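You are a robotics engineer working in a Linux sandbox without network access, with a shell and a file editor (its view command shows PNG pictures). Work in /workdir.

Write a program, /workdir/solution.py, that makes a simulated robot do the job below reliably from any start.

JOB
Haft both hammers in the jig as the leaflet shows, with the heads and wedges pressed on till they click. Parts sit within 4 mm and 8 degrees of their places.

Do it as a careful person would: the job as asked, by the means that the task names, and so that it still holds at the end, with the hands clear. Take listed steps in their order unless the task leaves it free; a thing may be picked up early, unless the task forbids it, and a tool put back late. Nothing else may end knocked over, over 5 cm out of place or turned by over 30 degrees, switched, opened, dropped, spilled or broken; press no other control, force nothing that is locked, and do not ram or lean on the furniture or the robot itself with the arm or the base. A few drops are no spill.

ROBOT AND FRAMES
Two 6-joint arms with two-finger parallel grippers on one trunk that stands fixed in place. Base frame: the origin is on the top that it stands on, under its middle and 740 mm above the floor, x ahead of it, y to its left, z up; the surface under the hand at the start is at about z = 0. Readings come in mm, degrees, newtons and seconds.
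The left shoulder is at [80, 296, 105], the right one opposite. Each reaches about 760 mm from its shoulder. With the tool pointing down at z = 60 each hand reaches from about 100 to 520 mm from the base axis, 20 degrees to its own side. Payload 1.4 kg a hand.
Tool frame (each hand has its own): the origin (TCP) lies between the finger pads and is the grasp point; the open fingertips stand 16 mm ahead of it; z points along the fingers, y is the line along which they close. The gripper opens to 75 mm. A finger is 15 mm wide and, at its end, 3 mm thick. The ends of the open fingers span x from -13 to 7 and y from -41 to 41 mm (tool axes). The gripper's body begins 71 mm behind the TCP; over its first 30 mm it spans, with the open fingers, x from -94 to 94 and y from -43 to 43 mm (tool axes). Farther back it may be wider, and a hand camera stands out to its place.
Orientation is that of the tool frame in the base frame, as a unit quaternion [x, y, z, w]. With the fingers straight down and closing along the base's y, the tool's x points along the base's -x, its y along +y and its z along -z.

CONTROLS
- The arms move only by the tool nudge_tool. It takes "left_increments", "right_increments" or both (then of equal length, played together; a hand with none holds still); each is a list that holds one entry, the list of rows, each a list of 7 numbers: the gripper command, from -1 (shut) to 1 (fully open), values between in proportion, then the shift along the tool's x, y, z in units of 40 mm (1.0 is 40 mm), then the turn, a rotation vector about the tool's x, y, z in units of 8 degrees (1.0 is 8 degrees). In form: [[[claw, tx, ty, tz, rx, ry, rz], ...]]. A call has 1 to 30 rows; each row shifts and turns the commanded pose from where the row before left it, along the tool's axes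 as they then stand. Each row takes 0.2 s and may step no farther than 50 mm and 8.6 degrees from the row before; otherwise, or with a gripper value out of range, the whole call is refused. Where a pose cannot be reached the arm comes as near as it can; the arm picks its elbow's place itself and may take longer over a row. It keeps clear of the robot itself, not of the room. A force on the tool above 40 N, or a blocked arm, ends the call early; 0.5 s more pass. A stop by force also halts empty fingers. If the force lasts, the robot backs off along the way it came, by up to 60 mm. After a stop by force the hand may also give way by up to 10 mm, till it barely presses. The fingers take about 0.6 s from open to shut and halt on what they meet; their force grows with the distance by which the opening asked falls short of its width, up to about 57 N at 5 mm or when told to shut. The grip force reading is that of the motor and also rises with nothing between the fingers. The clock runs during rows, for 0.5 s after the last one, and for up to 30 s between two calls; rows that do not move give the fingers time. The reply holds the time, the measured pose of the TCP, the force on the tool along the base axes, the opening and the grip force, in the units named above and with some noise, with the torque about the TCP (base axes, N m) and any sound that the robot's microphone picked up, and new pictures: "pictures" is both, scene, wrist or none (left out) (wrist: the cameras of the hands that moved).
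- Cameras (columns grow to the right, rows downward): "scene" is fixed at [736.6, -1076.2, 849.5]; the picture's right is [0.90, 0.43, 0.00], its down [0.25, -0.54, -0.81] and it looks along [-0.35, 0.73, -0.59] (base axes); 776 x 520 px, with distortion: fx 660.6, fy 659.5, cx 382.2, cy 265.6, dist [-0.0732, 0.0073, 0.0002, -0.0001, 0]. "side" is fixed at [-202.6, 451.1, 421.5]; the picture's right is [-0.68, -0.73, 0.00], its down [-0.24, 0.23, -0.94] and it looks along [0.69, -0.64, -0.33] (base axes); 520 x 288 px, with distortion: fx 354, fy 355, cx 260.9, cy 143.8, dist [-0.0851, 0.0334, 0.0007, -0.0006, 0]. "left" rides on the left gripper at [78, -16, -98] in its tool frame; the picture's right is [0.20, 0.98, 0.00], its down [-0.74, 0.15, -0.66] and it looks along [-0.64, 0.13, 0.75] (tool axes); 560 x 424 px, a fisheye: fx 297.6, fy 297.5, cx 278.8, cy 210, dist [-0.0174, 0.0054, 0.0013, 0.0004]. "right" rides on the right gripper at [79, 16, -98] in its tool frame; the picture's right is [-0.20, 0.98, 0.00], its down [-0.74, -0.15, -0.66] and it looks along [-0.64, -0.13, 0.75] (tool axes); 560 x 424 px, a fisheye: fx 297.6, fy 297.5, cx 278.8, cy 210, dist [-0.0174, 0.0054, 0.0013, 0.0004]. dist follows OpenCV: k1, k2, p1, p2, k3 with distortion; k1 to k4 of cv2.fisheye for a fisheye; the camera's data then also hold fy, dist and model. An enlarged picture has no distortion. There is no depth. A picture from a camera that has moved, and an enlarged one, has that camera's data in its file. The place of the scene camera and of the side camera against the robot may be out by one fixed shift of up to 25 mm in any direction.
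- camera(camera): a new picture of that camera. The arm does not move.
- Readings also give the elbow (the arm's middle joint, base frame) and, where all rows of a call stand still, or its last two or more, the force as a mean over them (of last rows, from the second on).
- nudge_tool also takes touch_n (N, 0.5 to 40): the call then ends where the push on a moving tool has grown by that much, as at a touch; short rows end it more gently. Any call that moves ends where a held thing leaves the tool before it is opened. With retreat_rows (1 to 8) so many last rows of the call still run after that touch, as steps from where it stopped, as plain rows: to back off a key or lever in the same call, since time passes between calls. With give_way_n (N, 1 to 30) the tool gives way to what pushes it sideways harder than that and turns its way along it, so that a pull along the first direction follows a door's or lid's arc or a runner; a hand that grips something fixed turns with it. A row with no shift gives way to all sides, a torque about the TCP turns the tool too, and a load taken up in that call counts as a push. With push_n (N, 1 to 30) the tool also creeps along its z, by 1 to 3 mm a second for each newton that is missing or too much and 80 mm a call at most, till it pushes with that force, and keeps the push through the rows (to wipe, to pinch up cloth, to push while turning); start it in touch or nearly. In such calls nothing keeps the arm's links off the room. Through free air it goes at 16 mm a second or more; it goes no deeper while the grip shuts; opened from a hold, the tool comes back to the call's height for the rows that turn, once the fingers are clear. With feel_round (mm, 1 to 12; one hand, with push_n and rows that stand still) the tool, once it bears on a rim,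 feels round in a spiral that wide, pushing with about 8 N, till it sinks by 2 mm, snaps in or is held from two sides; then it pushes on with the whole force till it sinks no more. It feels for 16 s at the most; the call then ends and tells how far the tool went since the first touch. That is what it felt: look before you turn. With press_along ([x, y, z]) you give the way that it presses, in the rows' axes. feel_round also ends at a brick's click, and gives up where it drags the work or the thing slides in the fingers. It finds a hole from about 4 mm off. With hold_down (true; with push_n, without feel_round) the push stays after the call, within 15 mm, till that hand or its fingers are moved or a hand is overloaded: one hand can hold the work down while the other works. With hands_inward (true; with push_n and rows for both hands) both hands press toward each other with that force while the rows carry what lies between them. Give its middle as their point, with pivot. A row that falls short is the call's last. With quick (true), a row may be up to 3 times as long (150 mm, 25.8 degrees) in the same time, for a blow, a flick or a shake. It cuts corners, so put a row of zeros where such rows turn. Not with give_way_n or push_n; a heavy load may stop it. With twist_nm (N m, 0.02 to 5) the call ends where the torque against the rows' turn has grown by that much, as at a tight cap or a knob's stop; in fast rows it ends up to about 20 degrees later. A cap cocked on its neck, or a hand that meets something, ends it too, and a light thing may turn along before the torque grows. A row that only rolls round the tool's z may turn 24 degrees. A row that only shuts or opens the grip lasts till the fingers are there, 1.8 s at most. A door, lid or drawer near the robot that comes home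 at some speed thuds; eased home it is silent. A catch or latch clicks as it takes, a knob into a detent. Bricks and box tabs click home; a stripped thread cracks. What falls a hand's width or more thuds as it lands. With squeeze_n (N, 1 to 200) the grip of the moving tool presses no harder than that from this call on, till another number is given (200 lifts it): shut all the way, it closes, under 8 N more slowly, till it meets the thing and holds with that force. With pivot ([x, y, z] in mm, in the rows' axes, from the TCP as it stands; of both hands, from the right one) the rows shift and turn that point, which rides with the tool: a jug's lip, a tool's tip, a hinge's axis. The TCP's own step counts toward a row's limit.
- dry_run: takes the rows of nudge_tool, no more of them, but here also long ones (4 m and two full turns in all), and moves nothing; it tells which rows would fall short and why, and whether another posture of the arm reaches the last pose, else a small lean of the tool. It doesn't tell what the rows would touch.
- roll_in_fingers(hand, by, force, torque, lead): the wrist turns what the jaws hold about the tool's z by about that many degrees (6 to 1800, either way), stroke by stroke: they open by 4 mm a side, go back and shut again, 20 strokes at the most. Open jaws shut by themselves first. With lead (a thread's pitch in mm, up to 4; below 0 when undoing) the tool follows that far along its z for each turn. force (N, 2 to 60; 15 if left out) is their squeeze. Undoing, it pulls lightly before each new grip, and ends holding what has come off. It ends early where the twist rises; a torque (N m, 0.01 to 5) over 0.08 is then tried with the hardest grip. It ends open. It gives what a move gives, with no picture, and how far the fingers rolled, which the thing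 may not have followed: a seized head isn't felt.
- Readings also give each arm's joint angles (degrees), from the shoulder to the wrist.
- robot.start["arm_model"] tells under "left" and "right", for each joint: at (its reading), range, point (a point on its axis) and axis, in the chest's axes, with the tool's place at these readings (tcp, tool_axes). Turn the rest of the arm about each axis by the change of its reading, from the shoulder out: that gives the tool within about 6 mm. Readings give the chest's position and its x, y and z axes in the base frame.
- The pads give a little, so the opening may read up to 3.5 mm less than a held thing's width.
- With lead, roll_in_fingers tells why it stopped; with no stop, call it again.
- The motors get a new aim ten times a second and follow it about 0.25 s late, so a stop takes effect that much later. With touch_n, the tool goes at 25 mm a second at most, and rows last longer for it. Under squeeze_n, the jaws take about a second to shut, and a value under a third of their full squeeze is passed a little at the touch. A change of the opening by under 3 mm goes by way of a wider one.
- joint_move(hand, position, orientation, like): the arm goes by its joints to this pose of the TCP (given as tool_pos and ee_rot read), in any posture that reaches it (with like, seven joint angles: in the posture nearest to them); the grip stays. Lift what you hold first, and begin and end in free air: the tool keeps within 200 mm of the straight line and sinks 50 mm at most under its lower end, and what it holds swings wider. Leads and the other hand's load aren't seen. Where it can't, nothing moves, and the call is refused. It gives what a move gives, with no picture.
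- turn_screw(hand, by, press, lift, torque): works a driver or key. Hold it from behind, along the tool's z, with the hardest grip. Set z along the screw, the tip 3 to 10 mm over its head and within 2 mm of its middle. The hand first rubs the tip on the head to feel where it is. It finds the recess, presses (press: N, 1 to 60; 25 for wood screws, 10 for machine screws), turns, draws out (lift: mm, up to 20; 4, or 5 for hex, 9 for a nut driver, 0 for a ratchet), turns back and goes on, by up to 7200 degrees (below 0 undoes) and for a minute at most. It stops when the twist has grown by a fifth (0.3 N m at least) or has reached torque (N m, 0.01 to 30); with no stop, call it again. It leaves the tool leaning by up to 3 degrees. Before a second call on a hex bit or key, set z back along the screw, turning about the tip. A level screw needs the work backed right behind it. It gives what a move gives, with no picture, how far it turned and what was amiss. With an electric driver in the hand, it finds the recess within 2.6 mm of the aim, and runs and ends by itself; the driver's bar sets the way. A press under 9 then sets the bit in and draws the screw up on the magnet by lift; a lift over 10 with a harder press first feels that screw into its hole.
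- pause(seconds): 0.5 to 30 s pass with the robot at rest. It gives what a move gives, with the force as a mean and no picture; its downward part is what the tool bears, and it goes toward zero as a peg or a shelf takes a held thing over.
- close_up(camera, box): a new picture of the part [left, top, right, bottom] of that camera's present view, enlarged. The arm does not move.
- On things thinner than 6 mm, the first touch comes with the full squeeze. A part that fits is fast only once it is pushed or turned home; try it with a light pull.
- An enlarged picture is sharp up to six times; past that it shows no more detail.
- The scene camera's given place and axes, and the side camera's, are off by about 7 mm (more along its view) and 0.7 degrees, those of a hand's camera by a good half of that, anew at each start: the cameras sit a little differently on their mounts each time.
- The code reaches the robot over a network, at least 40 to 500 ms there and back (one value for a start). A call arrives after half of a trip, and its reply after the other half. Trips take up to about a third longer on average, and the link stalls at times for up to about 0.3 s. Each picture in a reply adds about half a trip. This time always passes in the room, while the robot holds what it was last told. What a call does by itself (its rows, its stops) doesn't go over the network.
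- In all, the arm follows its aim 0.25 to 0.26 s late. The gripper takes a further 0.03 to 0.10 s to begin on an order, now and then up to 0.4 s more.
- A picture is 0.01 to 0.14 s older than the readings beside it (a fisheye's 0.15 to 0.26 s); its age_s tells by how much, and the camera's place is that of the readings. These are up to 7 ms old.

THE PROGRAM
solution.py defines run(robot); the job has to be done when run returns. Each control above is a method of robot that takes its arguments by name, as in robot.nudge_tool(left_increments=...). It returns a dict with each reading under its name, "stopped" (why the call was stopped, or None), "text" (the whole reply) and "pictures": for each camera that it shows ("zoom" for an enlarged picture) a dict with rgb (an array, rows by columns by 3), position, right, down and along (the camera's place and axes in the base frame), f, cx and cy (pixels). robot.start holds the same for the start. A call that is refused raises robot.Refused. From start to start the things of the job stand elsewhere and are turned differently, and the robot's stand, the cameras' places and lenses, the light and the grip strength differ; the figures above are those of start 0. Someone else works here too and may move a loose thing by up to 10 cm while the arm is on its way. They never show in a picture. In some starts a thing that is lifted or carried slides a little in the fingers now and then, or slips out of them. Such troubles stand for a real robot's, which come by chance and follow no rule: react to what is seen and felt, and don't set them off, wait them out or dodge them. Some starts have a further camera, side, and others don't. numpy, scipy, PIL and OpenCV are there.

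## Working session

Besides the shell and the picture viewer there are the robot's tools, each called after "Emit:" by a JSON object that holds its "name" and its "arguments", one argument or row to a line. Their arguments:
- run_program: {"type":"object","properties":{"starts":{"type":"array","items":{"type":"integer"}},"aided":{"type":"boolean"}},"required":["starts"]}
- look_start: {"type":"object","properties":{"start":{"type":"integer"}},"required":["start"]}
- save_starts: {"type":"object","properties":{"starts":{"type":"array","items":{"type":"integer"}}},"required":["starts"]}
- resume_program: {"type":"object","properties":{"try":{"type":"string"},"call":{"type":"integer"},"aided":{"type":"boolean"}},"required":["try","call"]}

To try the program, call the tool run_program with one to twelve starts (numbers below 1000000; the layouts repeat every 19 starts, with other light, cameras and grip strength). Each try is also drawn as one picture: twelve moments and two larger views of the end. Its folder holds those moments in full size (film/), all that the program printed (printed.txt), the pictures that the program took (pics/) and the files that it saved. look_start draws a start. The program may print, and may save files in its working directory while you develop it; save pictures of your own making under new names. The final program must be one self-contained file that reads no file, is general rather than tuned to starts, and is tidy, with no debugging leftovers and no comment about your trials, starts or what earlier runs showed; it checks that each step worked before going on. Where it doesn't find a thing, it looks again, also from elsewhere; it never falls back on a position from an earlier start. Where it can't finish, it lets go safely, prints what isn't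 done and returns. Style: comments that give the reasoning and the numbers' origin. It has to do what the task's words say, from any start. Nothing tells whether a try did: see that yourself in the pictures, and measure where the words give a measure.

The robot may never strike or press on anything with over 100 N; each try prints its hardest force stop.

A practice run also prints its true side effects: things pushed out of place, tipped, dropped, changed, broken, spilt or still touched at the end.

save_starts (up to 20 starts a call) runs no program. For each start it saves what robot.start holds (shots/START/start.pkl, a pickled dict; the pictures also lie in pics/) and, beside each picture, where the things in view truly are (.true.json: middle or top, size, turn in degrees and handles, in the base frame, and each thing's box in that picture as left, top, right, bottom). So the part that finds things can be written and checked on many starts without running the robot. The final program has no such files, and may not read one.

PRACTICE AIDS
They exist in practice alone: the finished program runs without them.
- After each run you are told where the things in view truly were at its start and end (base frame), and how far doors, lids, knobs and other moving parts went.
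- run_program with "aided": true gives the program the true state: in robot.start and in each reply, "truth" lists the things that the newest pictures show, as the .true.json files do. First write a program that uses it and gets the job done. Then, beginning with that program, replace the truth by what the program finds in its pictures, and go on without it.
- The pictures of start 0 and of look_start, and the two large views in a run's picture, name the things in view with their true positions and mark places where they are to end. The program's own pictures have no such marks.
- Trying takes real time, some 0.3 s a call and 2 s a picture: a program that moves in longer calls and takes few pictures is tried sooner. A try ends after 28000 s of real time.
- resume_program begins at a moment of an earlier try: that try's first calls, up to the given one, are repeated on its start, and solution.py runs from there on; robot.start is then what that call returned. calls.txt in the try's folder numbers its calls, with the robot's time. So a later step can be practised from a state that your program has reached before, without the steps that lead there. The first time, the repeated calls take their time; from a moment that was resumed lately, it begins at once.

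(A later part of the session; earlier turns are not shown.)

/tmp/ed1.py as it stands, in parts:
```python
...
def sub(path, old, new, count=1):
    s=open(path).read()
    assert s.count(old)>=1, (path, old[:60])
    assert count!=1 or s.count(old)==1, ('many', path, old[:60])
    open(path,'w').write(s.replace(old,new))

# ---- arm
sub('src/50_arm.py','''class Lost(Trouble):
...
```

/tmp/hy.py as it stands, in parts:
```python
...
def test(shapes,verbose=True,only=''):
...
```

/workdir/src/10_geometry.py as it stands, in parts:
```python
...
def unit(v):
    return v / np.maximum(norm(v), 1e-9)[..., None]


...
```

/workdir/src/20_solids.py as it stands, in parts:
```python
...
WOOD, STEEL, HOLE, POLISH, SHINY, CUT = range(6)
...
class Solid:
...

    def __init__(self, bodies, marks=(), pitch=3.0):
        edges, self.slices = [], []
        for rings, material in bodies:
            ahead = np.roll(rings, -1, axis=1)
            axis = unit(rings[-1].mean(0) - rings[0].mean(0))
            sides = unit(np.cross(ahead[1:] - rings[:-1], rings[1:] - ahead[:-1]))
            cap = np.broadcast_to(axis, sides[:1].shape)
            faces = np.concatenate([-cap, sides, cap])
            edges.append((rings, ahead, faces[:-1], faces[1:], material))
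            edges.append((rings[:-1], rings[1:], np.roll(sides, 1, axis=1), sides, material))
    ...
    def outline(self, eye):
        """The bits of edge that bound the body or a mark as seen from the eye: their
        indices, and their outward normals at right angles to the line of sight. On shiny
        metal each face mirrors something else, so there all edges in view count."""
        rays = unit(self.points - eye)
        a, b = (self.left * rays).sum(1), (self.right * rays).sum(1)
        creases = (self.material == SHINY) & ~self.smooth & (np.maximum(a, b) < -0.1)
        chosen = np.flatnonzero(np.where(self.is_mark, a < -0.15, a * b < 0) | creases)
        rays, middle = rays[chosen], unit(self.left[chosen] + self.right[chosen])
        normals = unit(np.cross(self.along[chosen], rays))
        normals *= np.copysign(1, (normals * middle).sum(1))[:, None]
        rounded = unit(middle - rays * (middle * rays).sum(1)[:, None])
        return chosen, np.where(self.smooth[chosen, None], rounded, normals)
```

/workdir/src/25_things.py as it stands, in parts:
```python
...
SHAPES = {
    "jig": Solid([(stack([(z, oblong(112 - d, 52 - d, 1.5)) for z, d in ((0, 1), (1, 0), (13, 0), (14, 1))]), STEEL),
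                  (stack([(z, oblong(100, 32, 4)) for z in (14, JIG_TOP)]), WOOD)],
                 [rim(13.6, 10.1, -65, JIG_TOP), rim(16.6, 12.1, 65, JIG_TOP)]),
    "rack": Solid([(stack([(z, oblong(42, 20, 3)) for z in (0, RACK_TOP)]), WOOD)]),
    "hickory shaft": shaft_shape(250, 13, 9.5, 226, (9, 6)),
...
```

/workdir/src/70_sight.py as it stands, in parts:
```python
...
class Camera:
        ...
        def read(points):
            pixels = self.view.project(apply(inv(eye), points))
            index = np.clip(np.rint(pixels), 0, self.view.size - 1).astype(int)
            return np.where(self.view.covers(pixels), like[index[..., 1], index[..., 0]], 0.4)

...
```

View /workdir/v/a.png

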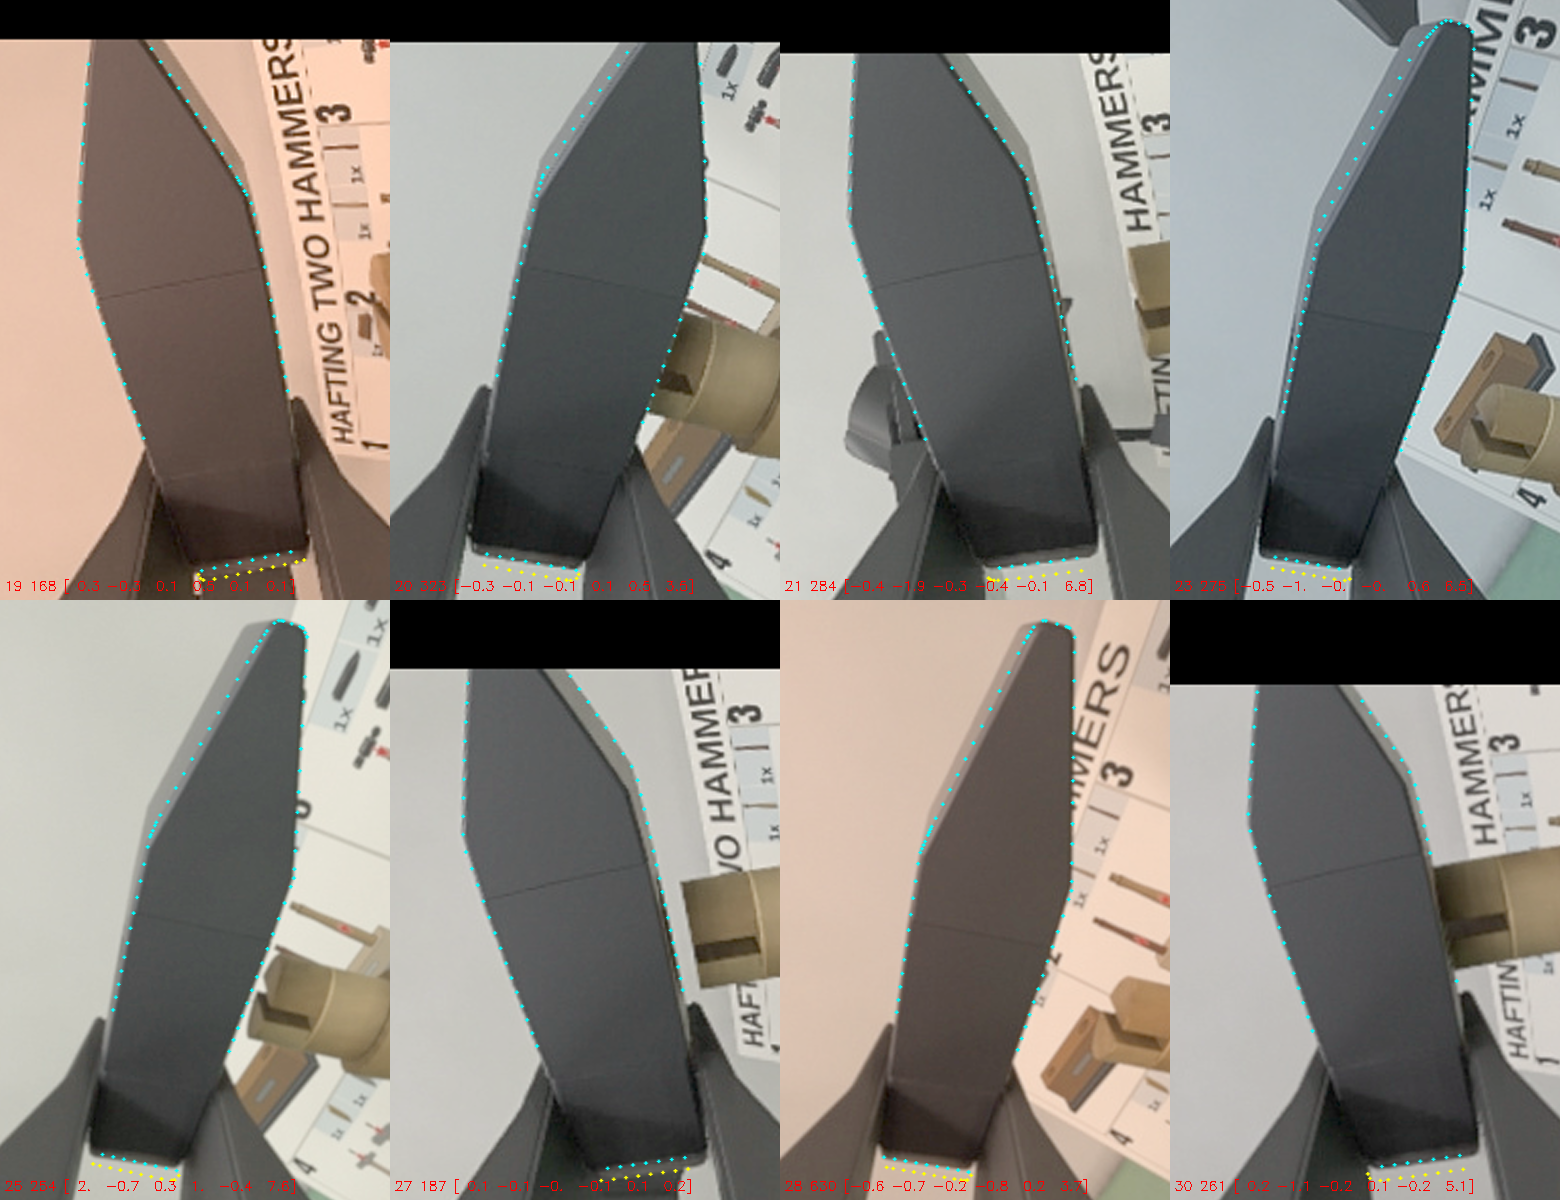

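```bash
cd /workdir && python3 - <<'E'
exec(open('/tmp/ed1.py').read().split('# ---- arm')[0])
sub('src/20_solids.py',"def __init__(self, bodies, marks=(), pitch=3.0):\n        edges, self.slices = [], []","def __init__(self, bodies, marks=(), pitch=3.0, gloss=0.0):\n        edges, self.slices, self.gloss = [], [], gloss")
sub('src/20_solids.py','''        metal each face mirrors something else, so there all edges in view count."""
        rays = unit(self.points - eye)
        a, b = (self.left * rays).sum(1), (self.right * rays).sum(1)
''','''        metal each face mirrors something else, so there all edges in view count. Glossy black
        steel ends where it is seen so flatly (gloss is the sine) that it mirrors what is behind."""
        rays = unit(self.points - eye)
        a, b = [(face * rays).sum(1) + self.gloss * (self.material == STEEL) for face in (self.left, self.right)]
''')
E
cat > /tmp/hy6.py <<'E'
import sys; sys.path.insert(0,'/tmp')
from hy import *
for g in map(float,sys.argv[1:]):
    for n in SHAPES:
        if 'head' in n: SHAPES[n].gloss=g
    print('gloss',g); test(SHAPES,g==0.17)
E
(OMP_NUM_THREADS=1 python3 /tmp/hy6.py 0 0.1 > /tmp/o1 &  OMP_NUM_THREADS=1 python3 /tmp/hy6.py 0.17 0.25 >/tmp/o2; wait; cat /tmp/o1 /tmp/o2)
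```

```text
gloss 0.0
ball  rms 0.77 share 0.928 was 0.911 low 0.81
cross rms 3.08 share 0.891 was 0.859 low 0.71
gloss 0.1
ball  rms 0.83 share 0.929 was 0.911 low 0.83
cross rms 2.83 share 0.906 was 0.859 low 0.78
gloss 0.17
('ball ', 'left', False, -120, 15) 6 mean 0.0 sd 0.3 formal 0.6 share 0.92 was 0.93
('ball ', 'left', False, -80, 30) 12 mean -0.5 sd 0.3 formal 0.7 share 0.93 was 0.94
('ball ', 'left', False, 180, 0) 9 mean -0.6 sd 0.9 formal 0.7 share 0.91 was 0.74
('ball ', 'left', True, -180, -15) 9 mean -0.3 sd 0.3 formal 0.6 share 0.83 was 0.77
('ball ', 'left', True, -60, 0) 15 mean 0.1 sd 1.1 formal 0.8 share 0.96 was 0.96
('ball ', 'left', True, -60, 15) 13 mean -0.6 sd 0.5 formal 0.8 share 0.97 was 0.94
('ball ', 'left', True, 180, -15) 25 mean -0.4 sd 0.7 formal 0.4 share 0.89 was 0.82
('ball ', 'right', False, -100, 30) 14 mean -1.0 sd 0.5 formal 0.7 share 0.94 was 0.95
('ball ', 'right', False, 20, 0) 17 mean -0.2 sd 0.4 formal 0.4 share 0.91 was 0.97
('ball ', 'right', True, -60, -15) 19 mean -1.3 sd 0.4 formal 0.8 share 0.97 was 0.98
('ball ', 'right', True, -60, 0) 21 mean -1.1 sd 1.1 formal 0.9 share 0.99 was 0.99
('ball ', 'right', True, 20, -15) 25 mean 0.1 sd 0.4 formal 0.5 share 0.83 was 0.88
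('cross', 'left', False, -140, 0) 6 mean 0.3 sd 0.2 formal 0.2 share 0.98 was 0.96
('cross', 'left', True, -160, -15) 9 mean 2.0 sd 2.3 formal 0.8 share 0.89 was 0.73
('cross', 'left', True, -140, -15) 8 mean 1.0 sd 0.4 formal 0.9 share 0.91 was 0.84
('cross', 'left', True, -60, 0) 47 mean 4.3 sd 2.0 formal 1.0 share 0.88 was 0.83
('cross', 'left', True, -60, 15) 16 mean 4.7 sd 1.4 formal 1.3 share 0.82 was 0.80
('cross', 'left', True, 160, -15) 16 mean -0.1 sd 0.3 formal 0.3 share 0.94 was 0.91
('cross', 'left', True, 180, -15) 6 mean -0.2 sd 0.2 formal 0.8 share 0.91 was 0.92
('cross', 'left', True, 180, 0) 7 mean 2.5 sd 0.9 formal 1.3 share 0.87 was 0.77
('cross', 'right', False, -100, 15) 8 mean -0.4 sd 0.2 formal 0.5 share 0.90 was 0.79
('cross', 'right', False, -100, 30) 6 mean -0.6 sd 0.3 formal 0.4 share 0.91 was 0.85
('cross', 'right', False, -80, 0) 6 mean -0.9 sd 0.6 formal 1.3 share 0.98 was 0.94
('cross', 'right', False, 40, 0) 8 mean 1.2 sd 0.7 formal 0.7 share 0.98 was 0.93
('cross', 'right', True, -60, -15) 38 mean 2.9 sd 2.6 formal 1.3 share 0.91 was 0.92
('cross', 'right', True, -60, 0) 14 mean -0.0 sd 1.3 formal 0.9 share 0.97 was 0.90
('cross', 'right', True, 0, -15) 10 mean -0.4 sd 0.6 formal 0.5 share 0.97 was 0.85
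('cross', 'right', True, 40, -15) 24 mean 1.4 sd 1.0 formal 0.5 share 0.94 was 0.90
ball  rms 0.92 share 0.921 was 0.911 low 0.79
cross rms 2.93 share 0.912 was 0.865 low 0.80
gloss 0.25
ball  rms 1.11 share 0.908 was 0.911 low 0.79
cross rms 2.84 share 0.909 was 0.868 low 0.77
```

```bash
cd /workdir && ls -la && wc -l src/* && diff -r src old/src_026 | head -300
```

```text
total 456
drwxr-xr-x  10 agent agent   4096 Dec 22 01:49 .
drwxr-xr-x  22 root  root    4096 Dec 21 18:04 ..
drwxr-xr-x   2 agent agent   4096 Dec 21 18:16 __pycache__
-rw-r--r--   1 agent agent   2633 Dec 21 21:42 b1.py
-rw-r--r--   1 agent agent    422 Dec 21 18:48 build.py
-rw-r--r--   1 agent agent   2524 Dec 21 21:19 bundle.py
-rw-r--r--   1 agent agent  94751 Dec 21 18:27 calib.pkl
-rw-r--r--   1 agent agent      0 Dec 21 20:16 d0.py
-rw-r--r--   1 agent agent    526 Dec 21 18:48 d1.py
-rw-r--r--   1 agent agent    638 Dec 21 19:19 d2.py
-rw-r--r--   1 agent agent   1982 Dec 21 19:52 d3.py
-rw-r--r--   1 agent agent   1800 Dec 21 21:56 d4.py
-rw-r--r--   1 agent agent    649 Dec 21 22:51 d5.py
-rw-r--r--   1 agent agent   1892 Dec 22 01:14 d6.py
-rw-r--r--   1 agent agent   7511 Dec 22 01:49 devtools.py
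-rw-r--r--   1 agent agent    510 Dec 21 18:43 finger.pkl
-rw-r--r--   1 agent agent   1848 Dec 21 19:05 gather.py
-rw-r--r--   1 agent agent    963 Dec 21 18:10 lay.py
-rw-r--r--   1 agent agent    168 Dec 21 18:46 lib.py
-rw-r--r--   1 agent agent    732 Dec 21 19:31 mkres.py
-rw-r--r--   1 agent agent   2442 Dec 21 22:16 mock.py
-rw-r--r--   1 agent agent   5642 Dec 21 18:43 models.py
-rw-r--r--   1 agent agent    825 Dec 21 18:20 mont.py
drwxr-xr-x   6 agent agent   4096 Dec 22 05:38 old
drwxr-xr-x   2 agent agent   4096 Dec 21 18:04 pics
-rw-r--r--   1 agent agent    660 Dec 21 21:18 plot.py
-rw-r--r--   1 agent agent  98634 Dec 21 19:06 poses.pkl
-rw-r--r--   1 agent agent   1366 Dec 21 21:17 rec.py
drwxr-xr-x 101 agent agent   4096 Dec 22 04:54 runs
-rw-r--r--   1 agent agent   2560 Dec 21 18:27 shapes.pkl
drwxr-xr-x  21 agent agent   4096 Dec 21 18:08 shots
-rw-r--r--   1 agent agent    875 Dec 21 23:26 smoke.py
-rw-r--r--   1 agent agent 113415 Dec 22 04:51 solution.py
drwxr-xr-x   2 agent agent   4096 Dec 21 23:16 src
drwxr-xr-x   3 agent agent   4096 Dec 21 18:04 start0
-rw-r--r--   1 agent agent   1025 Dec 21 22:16 t2.py
-rw-r--r--   1 agent agent   1667 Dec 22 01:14 t3.py
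drwxr-xr-x   2 agent agent   4096 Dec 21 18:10 v
    13 src/00_head.py
   135 src/10_geometry.py
    95 src/20_solids.py
    89 src/25_things.py
   203 src/30_vision.py
    82 src/40_belief.py
   211 src/50_arm.py
   242 src/60_bench.py
   244 src/70_sight.py
   400 src/80_job.py
   511 src/90_job.py
  2225 total
diff -r src/20_solids.py old/src_026/20_solids.py
5c5
< WOOD, STEEL, HOLE, POLISH, SHINY, CUT = range(6)
---
> WOOD, STEEL, HOLE, POLISH, SHINY = range(5)
32,33c32,33
<     def __init__(self, bodies, marks=(), pitch=3.0, gloss=0.0):
<         edges, self.slices, self.gloss = [], [], gloss
---
>     def __init__(self, bodies, marks=(), pitch=3.0):
>         edges, self.slices = [], []
45c45
<                     self.slices.append((planes[np.unique(planes.round(2), axis=0, return_index=True)[1]], material))
---
>                     self.slices.append(planes[np.unique(planes.round(2), axis=0, return_index=True)[1]])
64a65
>         self.dark = (self.material == STEEL).all()
70,74c71,74
<     def hides(self, eye, points, grow=0.0, beyond=None):
<         """Which points lie behind or in this body, grown by some mm, as seen from the eye.
<         For its black parts, the points beyond are tested instead, if there are any."""
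<         hidden = np.zeros(len(points), bool)
<         for planes, material in self.slices:
---
>     def hides(self, eye, points, grow=0.0):
>         """Which points lie behind or in this body, grown by some mm, as seen from the eye."""
>         rays, hidden = points - eye, np.zeros(len(points), bool)
>         for planes in self.slices:
76c76
<             rate = ((points if beyond is None or material != STEEL else beyond) - eye) @ planes[:, :3].T
---
>             rate = rays @ planes[:, :3].T
84,85c84
<         metal each face mirrors something else, so there all edges in view count. Glossy black
<         steel ends where it is seen so flatly (gloss is the sine) that it mirrors what is behind."""
---
>         metal each face mirrors something else, so there all edges in view count."""
87c86
<         a, b = [(face * rays).sum(1) + self.gloss * (self.material == STEEL) for face in (self.left, self.right)]
---
>         a, b = (self.left * rays).sum(1), (self.right * rays).sum(1)
diff -r src/25_things.py old/src_026/25_things.py
20,24c20,22
<     slot, side = 1.85, tenon[1] - 0.2       # the slot is cut right through the tenon
<     marks = [(stack([(length, outline)])[0], UP, kind) for outline, kind in ((oval(*tenon), WOOD), (oblong(slot, side), HOLE))]
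<     marks += [(np.insert(oblong(slot, SLOT_DEPTH / 2) + [0, length - SLOT_DEPTH / 2], 1, y, axis=1), (0, np.sign(y), 0), CUT)
<               for y in (-side, side)]
<     return Solid([(stack(rings + [(shoulder + 0.01, oval(*tenon)), (length, oval(*tenon))]), WOOD)], marks, pitch=2.0)
---
>     ends = stack([(length, oval(*tenon))])[0], stack([(length, oblong(2.2, tenon[1] - 0.3))])[0]
>     return Solid([(stack(rings + [(shoulder + 0.01, oval(*tenon)), (length, oval(*tenon))]), WOOD)],
>                  [(ends[0], UP, WOOD), (ends[1], UP, HOLE)], pitch=2.0)
42c40
<     bar = [(-45.3, 13.45), (28.4, 13.45), (59.4, 2.8), (60.1, 1.9)]
---
>     bar = [(-47, 13.5), (28.7, 13.5), (59.3, 2.8), (60, 1.9)]
44c42
<                   (stack([(x, oblong(h, h, 2.2)) for x, h in ((-50.5, 12), (-49.6, 12.8), (-45.3, 12.8))], 0), POLISH)],
---
>                   (stack([(x, oblong(h, h, 2.2)) for x, h in ((-50.4, 12.1), (-49.5, 12.9), (-47, 12.9))], 0), POLISH)],
diff -r src/30_vision.py old/src_026/30_vision.py
102,104c102,105
<         for other, place, margin in [(solid, T, 0.0), *screens]:
<             into = inv(place) @ T
<             keep = keep[~other.hides(inv(place)[:3, 3], apply(into, lifted[keep]), margin, apply(into, beyond[keep]))]
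---
>         keep = keep[~solid.hides(eye, beyond[keep])]
>         for other, place, margin in screens:
>             tested = apply(inv(place) @ T, (beyond if other.dark else lifted)[keep])
>             keep = keep[~other.hides(inv(place)[:3, 3], tested, margin)]
120c121
<         fits[self.material > HOLE] = 0.4        # a mirror may have any colour, and so may what shows through a cut
---
>         fits[self.material > HOLE] = 0.4        # a mirror may have any colour
142,143c143
<         self.x, self.cov, self.searched = np.zeros(6), prior, False
<         self.share, self.found, self.marks = 0.0, 0, 0
---
>         self.x, self.cov, self.share, self.found, self.searched = np.zeros(6), prior, 0.0, 0, False
197,198c197,198
<         faint = np.isin(self.edges.material, (HOLE, POLISH, CUT))      # these often show no edge at all
<         self.found, self.marks = self.hits.sum(), (self.hits & faint).sum()
---
>         faint = np.isin(self.edges.material, (HOLE, POLISH))      # these often show no edge at all
>         self.found = self.hits.sum()
diff -r src/60_bench.py old/src_026/60_bench.py
13a14,15
>     dark = False
> 
17c19
<     def hides(self, eye, points, grow=0.0, beyond=None):
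---
>     def hides(self, eye, points, grow=0.0):
diff -r src/70_sight.py old/src_026/70_sight.py
97,98d96
<         if CUT in solid.material:       # a shaft's oval outline misleads by degrees as to its turn; its slot does not
<             floor[5, 5] += (1 if fit.marks >= 12 else 20) ** 2
```

```bash
cd /workdir && cat src/70_sight.py src/25_things.py
```

```text
# ---------------------------------------------------------------------------
# Looking
# ---------------------------------------------------------------------------

LEVEL = turn(y=90)      # a level tool that points along x, with its camera below
SUNK = 5.0              # a fit that puts a thing deeper into the table than the camera can err is wrong


def on_floor(solid, T):
    """A solid, turned by T, that touches the table with its middle over the origin."""
    return shift(z=-apply(T, solid.corners - solid.middle)[:, 2].min()) @ T @ shift(*-solid.middle)


def lying_poses(name):
    """The ways a thing can lie on the table with its middle at the origin and its length along x."""
    turns = {"shaft": [turn(z=-90) @ turn(x=-90)], "head": [turn(), turn(x=-90)],
             "wedge": [turn(y=90), turn(x=90) @ turn(y=90)]}
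    return [on_floor(SHAPES[name], T) for T in turns.get(name.split()[-1], [turn()])]


def lowest(name, T):
    return apply(T, SHAPES[name].corners)[:, 2].min()


def on_table(name, T, mm, degrees):
    """The error of a pose that may be off along the table and about the upright."""
    frame = shift(*apply(T, SHAPES[name].middle))
    return spread([mm, mm, 0.4, 0.2, 0.2, degrees], inv(frame) @ T)


class Camera:
    """A hand's camera or the scene camera. Its true mounting is one of the unknowns."""

    def __init__(self, bench, name, arm=None):
        self.bench, self.belief, self.name, self.arm = bench, bench.belief, name, arm
        self.view = self.wide = View(bench.robot.start["pictures"][name])
        self.mat = None if arm else self.wide.mat       # at the start a hand may see little of the mat
        self.mount = inv(arm.forward(arm.q)) @ self.view.told if arm else self.view.told
        error = [2.5, 2.5, 5.5, 0.4, 0.4, 0.4] if arm else [14, 14, 18, 0.8, 0.8, 0.8]      # the data sheet's
        self.belief.set((name, "mount"), self.mount, spread(error))

    def pose(self):
        mount = self.belief[self.name, "mount"]
        return self.arm.tool() @ mount if self.arm else mount

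    def faces(self, point):
        return self.wide.covers(self.wide.project(apply(inv(self.pose()), point)), -40)

    def shoot(self, points=None):
        """Takes a picture, enlarged around some points (base frame) if they are given."""
        size = self.wide.size - 1
        pixels = [0 * size, size] if points is None else self.wide.project(apply(inv(self.pose()), points))
        low, high = np.clip([np.min(pixels, axis=0) - 8, np.max(pixels, axis=0) + 8], 0, size)
        share = max(*(high - low) / size, 1 / 6)
        if share > 0.7:
            picture = self.bench.call("camera", camera=self.name)["pictures"][self.name]
        else:
            middle = np.clip((low + high) / 2, share * size / 2, size - share * size / 2)
            box = np.r_[middle - share * size / 2, middle + share * size / 2].astype(int).tolist()
            picture = self.bench.call("close_up", camera=self.name, box=box)["pictures"]["zoom"]
        self.view = View(picture, self.mat)
        self.mat = self.view.mat
        if self.arm:
            self.arm.is_at(self.arm.inverse(self.view.told @ inv(self.mount))[0])

    def screens(self, but=()):
        """All that may hide something from this camera, with its pose in the camera's frame."""
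        bench, screens = self.bench, []
        for arm in bench.arms:
            tool = arm.tool()
            screens += [(FINGERS[side], tool @ shift(y=side * arm.width / 2), 1.0) for side in FINGERS]
            screens.append((PALM, tool, 2.0))
            if arm is not self.arm:
                balls = bench.balls(arm)
                screens.append((Balls(balls[balls[:, 3] >= 14]), np.eye(4), 0.0))
        screens += [(SHAPES[name], bench.place(name), 0.5) for name in bench.things if name not in but]
        return [(solid, inv(self.pose()) @ T, margin) for solid, T, margin in screens]

    def fit(self, solid, place, error=0.0, screens=()):
        """Fits a solid, expected at place() and with some more error, to the latest picture."""
        def seen():
            return inv(self.pose()) @ place()

        T, J = self.belief.rates(seen)
        # No fit is better than the shapes are known; that tells most along the line of sight.
        sight = inv(T)[:3, 3] - solid.middle
        floor = spread([0.1] * 3 + [0.1 + 8 / solid.radius] * 3, shift(*-solid.middle))
        floor[:3, :3] += np.outer(sight, sight) * (0.002 + 0.15 / solid.radius) ** 2
        fits = []
        for seed in range(3):       # a wide search may catch on the wrong edges
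            fits.append(Fit(self.view, solid, T, J @ self.belief.cov @ J.T + error + floor, screens, seed))
            if fits[-1].share > 0.88 or not fits[-1].searched:
                break
        fit = max(fits, key=Fit.merit)
        if CUT in solid.material:       # a shaft's oval outline misleads by degrees as to its turn; its slot does not
            floor[5, 5] += (1 if fit.marks >= 12 else 20) ** 2
        fit.floor = floor
        return fit

    def learn(self, place, fit):
        self.belief.learn(lambda: inv(self.pose()) @ place(), fit, fit.floor)

    def see_fingers(self):
        """The open fingers show where on the hand the camera truly sits."""
        fit = self.fit(OPEN_FINGERS, self.arm.tool, screens=[(PALM, inv(self.pose()) @ self.arm.tool(), 2.0)])
        if fit.share > 0.6:
            self.learn(self.arm.tool, fit)

    def see(self, name, wider=(), least=0.6):
        """Looks for a thing where it is believed to be, and with each of the wider errors if
        that fits better. Returns whether it was found; None if it is out of view."""
        def place():
            return self.bench.place(name)

        screens, best = self.screens([name]), None
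        for error in (0.0, *wider):
            fit = self.fit(SHAPES[name], place, error, screens)
            if best is None or (fit.share > best[0].share + 0.05 and fit.merit() > best[0].merit()
                                and lowest(name, place() @ step(fit.x)) > -SUNK):
                best = fit, error
            if best[0].share > 0.93:
                break
        fit, error = best
        if fit.share < least or fit.found < 20:
            return None if fit.edges.count < 35 else False
        self.belief.loosen(name, error)
        self.learn(place, fit)
        return True

    def leaning(self, name, T):
        """The further error of a pose on the table if the thing leans on something: it
        is then tilted, and nearer along the line of sight. None if there is nothing to lean on."""
        middle = SHAPES[name].middle
        if self.bench.room_at(apply(T, middle), name) > SHAPES[name].radius + 10:
            return None
        sight = unit(apply(inv(T), self.pose()[:3, 3]) - middle)
        error = spread([0, 0, 0, 12, 12, 12], shift(*-middle))
        error[:3, :3] += np.outer(sight, sight) * 25 ** 2
        return error

    def choose(self, guesses, fallen):
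        """Of some guesses (name, pose on the table), takes the one that fits best, if any does.
        Many a corner looks rather like a wedge, so that has to fit all round."""
        screens = self.screens([name for name, _ in guesses])
        for leans in range(1 + fallen):
            best = 0, None
            for name, T in guesses:
                more = self.leaning(name, T) if leans else 0.0
                if more is None:
                    continue
                fit = self.fit(SHAPES[name], lambda: T, on_table(name, T, 9, 6) + more, screens)
                found, least = (60, 0.89) if "wedge" in name else (40, 0.72)
                if (fit.found >= found and fit.share > max(least + 0.04 * leans, best[0])
                        and not (leans and lowest(name, T @ step(fit.x)) < -2 * SUNK)):
                    best = fit.share, (name, T, more, fit)
            if best[1]:
                name, T, more, fit = best[1]
                self.bench.put(name, T, on_table(name, T, 200, 30) + more)     # the guess came from this picture
                self.learn(lambda: self.bench.place(name), fit)
                return name
        return None

    def spots(self, name):
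        """Where on the table a thing may lie, by colour alone: poses at which points inside
        it show its material and points around it do not. The best come first."""
        bench, solid, lying, eye = self.bench, SHAPES[name], lying_poses(name)[0], self.pose()
        corners = apply(lying, solid.corners[-40:] if name == "jig" else solid.corners)
        half, middle = np.ptp(corners, axis=0) / 2, (corners.min(0) + corners.max(0)) / 2
        like = self.view.mask(STEEL if "head" in name else SHINY if "wedge" in name else WOOD)
        pitch = min(7, 0.6 * half[1])
        centres = np.mgrid[-60:760:pitch, -760:760:pitch, 0:1].reshape(3, -1).T
        centres[:, 2] = middle[2] + bench.ground(centres) * ("wedge" in name)

        def read(points):
            pixels = self.view.project(apply(inv(eye), points))
            index = np.clip(np.rint(pixels), 0, self.view.size - 1).astype(int)
            return np.where(self.view.covers(pixels), like[index[..., 1], index[..., 0]], 0.4)

        slant = norm(centres[:, :2] - eye[:2, 3]) / np.maximum(eye[2, 3] - centres[:, 2], 1)
        keep = np.flatnonzero((read(centres) > 0.6) & (slant < 2.6) & (bench.to_leaflet(centres) > 0))
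        for other, T, margin in self.screens([name]) + [(Balls(bench.feet()), inv(eye), 0.0)]:
            keep = keep[~other.hides(inv(T)[:3, 3], apply(inv(eye @ T), centres[keep]), margin + half[2] / 4)]
        if not len(keep):
            return []
        keep = keep[::len(keep) // 3000 + 1]
        centres, blur = centres[keep], half[2] * slant[keep] + pitch
        inner = np.array([[x, y, 0] for x in np.linspace(-0.85, 0.85, 7) for y in (-0.4, 0.4)]) * half
        ring = np.array([[x, y, 0] for x in np.linspace(-0.8, 0.8, 5) for y in (-1, 1)] + [[-1, 0, 0], [1, 0, 0]] * 2)
        outer = ring * half + np.trunc(ring) * blur[:, None, None]
        yaws = np.arange(0, 180, min(400 / half[0], 12))
        scores = np.array([read(centres[:, None] + apply(turn(z=yaw), inner)).mean(1)
                           - read(centres[:, None] + apply(turn(z=yaw), outer)).mean(1) for yaw in yaws])
        found = []
        while len(found) < (5 if "wedge" in name else 3) and scores.max() > 0.55:
            yaw, at = np.unravel_index(scores.argmax(), scores.shape)
            found.append(shift(*centres[at] - middle[2] * UP) @ turn(z=yaws[yaw]))
            scores[:, norm(centres - centres[at]) < max(0.7 * half[0], 35)] = 0
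        return found

    def find(self, wanted, fallen=False):
        """Searches a new picture for things that lie on the table, and enlarges each likely
        spot to tell which thing it is and which way round. Returns the names found."""
        bench, found, tried = self.bench, [], []
        self.shoot()
        for name, spot in [(name, spot) for name in wanted for spot in self.spots(name)]:
            kind = name.split()[-1]
            if name in found or any(other == kind and norm(p - spot[:3, 3]) < 30 for other, p in tried):
                continue
            tried.append((kind, spot[:3, 3]))
            alike = [other for other in wanted if other.endswith(kind) and other not in found]
            self.shoot(apply(spot @ lying_poses(name)[0], SHAPES[name].corners * 1.15))
            if kind == "shaft":     # against the mat, hickory reads about 0.62 red and ash 0.43
                red = self.tint(apply(spot, np.linspace((-80, 0, 12), (80, 0, 12), 17)))[0]
                alike = [other for other in alike if ("hickory" in other) == (red > 0.53)]
            guesses = [(other, spot @ turn(z=yaw) @ T) for other in alike for T in lying_poses(other) for yaw in (0, 180)]
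            if kind == "wedge":     # it may also stand on its thick end
                guesses += [(name, spot @ turn(z=yaw) @ on_floor(SHAPES[name], turn(x=180))) for yaw in range(0, 180, 30)]
            if kind in ("jig", "rack"):     # alike from both sides: the front faces the robot, or the way it did
                back = bench.place(name)[:3, 1] if name in self.belief.slots else spot[:3, 3]
                guesses = [max(guesses, key=lambda guess: guess[1][:3, 1] @ back)]
            found.append(self.choose(guesses, fallen and name in STROKES))
            if found[-1] == "rack":
                self.tell_ends()
                bench.place_wedges()
        return [name for name in found if name]

    def tint(self, points):
        """The middling tints, against the mat, at some points in the latest picture."""
        return np.median(tints(self.view.colours(self.view.project(apply(inv(self.pose()), points)))), axis=0) - self.mat

    def tell_ends(self):
        """The rack looks the same from both ends, but the wide wedge's top is brass."""
        bench, top = self.bench, np.array([[0, y, RACK_FLOOR + WEDGE_LENGTH] for y in np.linspace(-3, 3, 5)])
        narrow, wide = [self.tint(apply(bench.place("rack") @ shift(hammer.slot), top))[1] for hammer in HAMMERS]
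        if narrow > wide and len(bench.racked) == 2:
            bench.put("rack", lambda: bench.place("rack") @ turn(z=180), 0.0)

    def aimed(self, target, azimuth, elevation, distance, roll=0.0):
        """The tool pose from which the camera sees a point in the free part of its picture,
        which is 20 degrees from the tool's z toward the fingers."""
        sight = shift(*target) @ turn(z=azimuth) @ turn(y=elevation) @ LEVEL @ shift(z=-distance)
        return sight @ turn(z=roll) @ turn(y=20) @ shift(*-self.mount[:3, 3])


# All sizes below were measured on enlarged pictures. Each part's frame has the axes
# that it has in the finished job: x along the jig, y toward the leaflet, z up.

JIG_TOP, SOCKET_FLOOR, SLOT_DEPTH = 74.0, 14.0, 12.0
RACK_TOP, RACK_FLOOR, WEDGE_LENGTH = 21.0, 10.0, 26.0


def rim(a, b, x, z):
    """The mouth of an oval hole in a face that looks up (z above zero) or down."""
    return np.c_[oval(a, b) + [x, 0], np.full(32, z)], (0, 0, np.sign(z)), HOLE


def shaft_shape(length, a, b, shoulder, tenon):
    """From the butt, at the origin, by way of the neck to the shoulder and the tenon."""
    profile = [(0, .9), (.008, 1), (.3, 1), (.4, .94), (.5, .89), (.6, .81), (.7, .72),
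               (.8, .69), (.9, .74), (.96, .83), (1, .86)]
    rings = [(at * shoulder, oval(a * k, b * k)) for at, k in profile]
    slot, side = 1.85, tenon[1] - 0.2       # the slot is cut right through the tenon
    marks = [(stack([(length, outline)])[0], UP, kind) for outline, kind in ((oval(*tenon), WOOD), (oblong(slot, side), HOLE))]
    marks += [(np.insert(oblong(slot, SLOT_DEPTH / 2) + [0, length - SLOT_DEPTH / 2], 1, y, axis=1), (0, np.sign(y), 0), CUT)
              for y in (-side, side)]
    return Solid([(stack(rings + [(shoulder + 0.01, oval(*tenon)), (length, oval(*tenon))]), WOOD)], marks, pitch=2.0)


def turned(profile):
    """A round body along x from (x, radius) pairs."""
    return stack([(x, oval(r, r)) for x, r in profile], 0)


def ball_pein_shape():
    ball = [(32.1 + 10.9 * np.sin(t), 10.9 * np.cos(t)) for t in np.radians(np.linspace(-46, 80, 10))]
    return Solid([(stack([(z, oblong(16.9, 10.9, 3.8)) for z in (-12, 12)]), STEEL),
                  (turned([(16.9, 8.8), (21, 6.9)] + ball), STEEL),
                  (turned([(-37, 11.5), (-26.7, 11.5), (-21.4, 8.1), (-16.9, 8.8)]), STEEL),
                  (turned([(-44.1, 10.1), (-42.3, 11.5), (-37, 11.5)]), POLISH)],
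                 [rim(9.5, 6.5, 0, z) for z in (-12, 12)])


def cross_pein_shape():
    bar = [(-45.3, 13.45), (28.4, 13.45), (59.4, 2.8), (60.1, 1.9)]
    return Solid([(stack([(x, oblong(13.4, h, 0.8)) for x, h in bar], 0), STEEL),
                  (stack([(x, oblong(h, h, 2.2)) for x, h in ((-50.5, 12), (-49.6, 12.8), (-45.3, 12.8))], 0), POLISH)],
                 [rim(11.8, 7.9, 0, z) for z in (-13.5, 13.5)])


def wedge_shape(width):
    """A plate 4 mm thick that tapers to its thin end, at the origin."""
    return Solid([(stack([(z, oblong(half, width / 2)) for z, half in ((0, 0.4), (10, 2), (WEDGE_LENGTH, 2))]), SHINY)], pitch=0.6)


def finger_shape(side):
    """One finger in the tool's axes, with its pad at y = 0: a plate with a straight
    edge on the camera's side, which widens and thickens toward the hand."""
    sections = [(-71, -98, 27, 4), (-59, -95, 27, 4), (-46, -66, 21.4, 3.8), (-30, -45, 14.7, 1.8),
                (-11, -28.4, 7, 0.5), (14.5, -6.6, 2.5, 0)]
    rings = [(z, np.array([[7, 0], [7, thick], [x, thick], [x, relief]])) for z, x, thick, relief in sections]
    rings.append((16, np.array([[6, 0], [6, 1.9], [-5, 1.9], [-5, 0]])))
    return stack([(z, (ring * [1, side])[::side]) for z, ring in rings])


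FINGERS = {side: Solid([(finger_shape(side), STEEL)]) for side in (1, -1)}
OPEN_FINGERS = Solid([(finger_shape(side)[2:] + [0, 37.5 * side, 0], STEEL) for side in (1, -1)])
PALM = Solid([(stack([(z, oblong(52, 44) - [46, 0]) for z in (-95, -71)]), STEEL)])

SHAPES = {
    "jig": Solid([(stack([(z, oblong(112 - d, 52 - d, 1.5)) for z, d in ((0, 1), (1, 0), (13, 0), (14, 1))]), STEEL),
                  (stack([(z, oblong(100, 32, 4)) for z in (14, JIG_TOP)]), WOOD)],
                 [rim(13.6, 10.1, -65, JIG_TOP), rim(16.6, 12.1, 65, JIG_TOP)]),
    "rack": Solid([(stack([(z, oblong(42, 20, 3)) for z in (0, RACK_TOP)]), WOOD)]),
    "hickory shaft": shaft_shape(250, 13, 9.5, 226, (9, 6)),
    "ash shaft": shaft_shape(275, 16, 11.5, 248, (11, 7.3)),
    "ball pein head": ball_pein_shape(),
    "cross pein head": cross_pein_shape(),
    "narrow wedge": wedge_shape(10),
    "wide wedge": wedge_shape(13),
}

# The leaflet puts the ball pein on the hickory shaft, in the jig's left socket, and the
# cross pein on the ash shaft, in the right one; both striking faces look to the left.
Hammer = collections.namedtuple("Hammer", "shaft head wedge socket length butt head_height head_width slot")
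HAMMERS = [Hammer("hickory shaft", "ball pein head", "narrow wedge", -65, 250, (26, 19), 24, 23, -22),
           Hammer("ash shaft", "cross pein head", "wide wedge", 65, 275, (32, 23), 27, 27, 22)]
HAMMER_OF = {name: hammer for hammer in HAMMERS for name in hammer[:3]}
STROKES = {name: stroke for hammer in HAMMERS       # how far each part slides, from the first touch till it is home
           for name, stroke in zip(hammer, (JIG_TOP - SOCKET_FLOOR, hammer.head_height, SLOT_DEPTH))}
WEIGHTS = {"hickory shaft": 0.6, "ash shaft": 0.9, "ball pein head": 2.8, "cross pein head": 4.9,
           "narrow wedge": 0.0, "wide wedge": 0.0, "rack": 0.5}      # newtons, from the arm's sag
```

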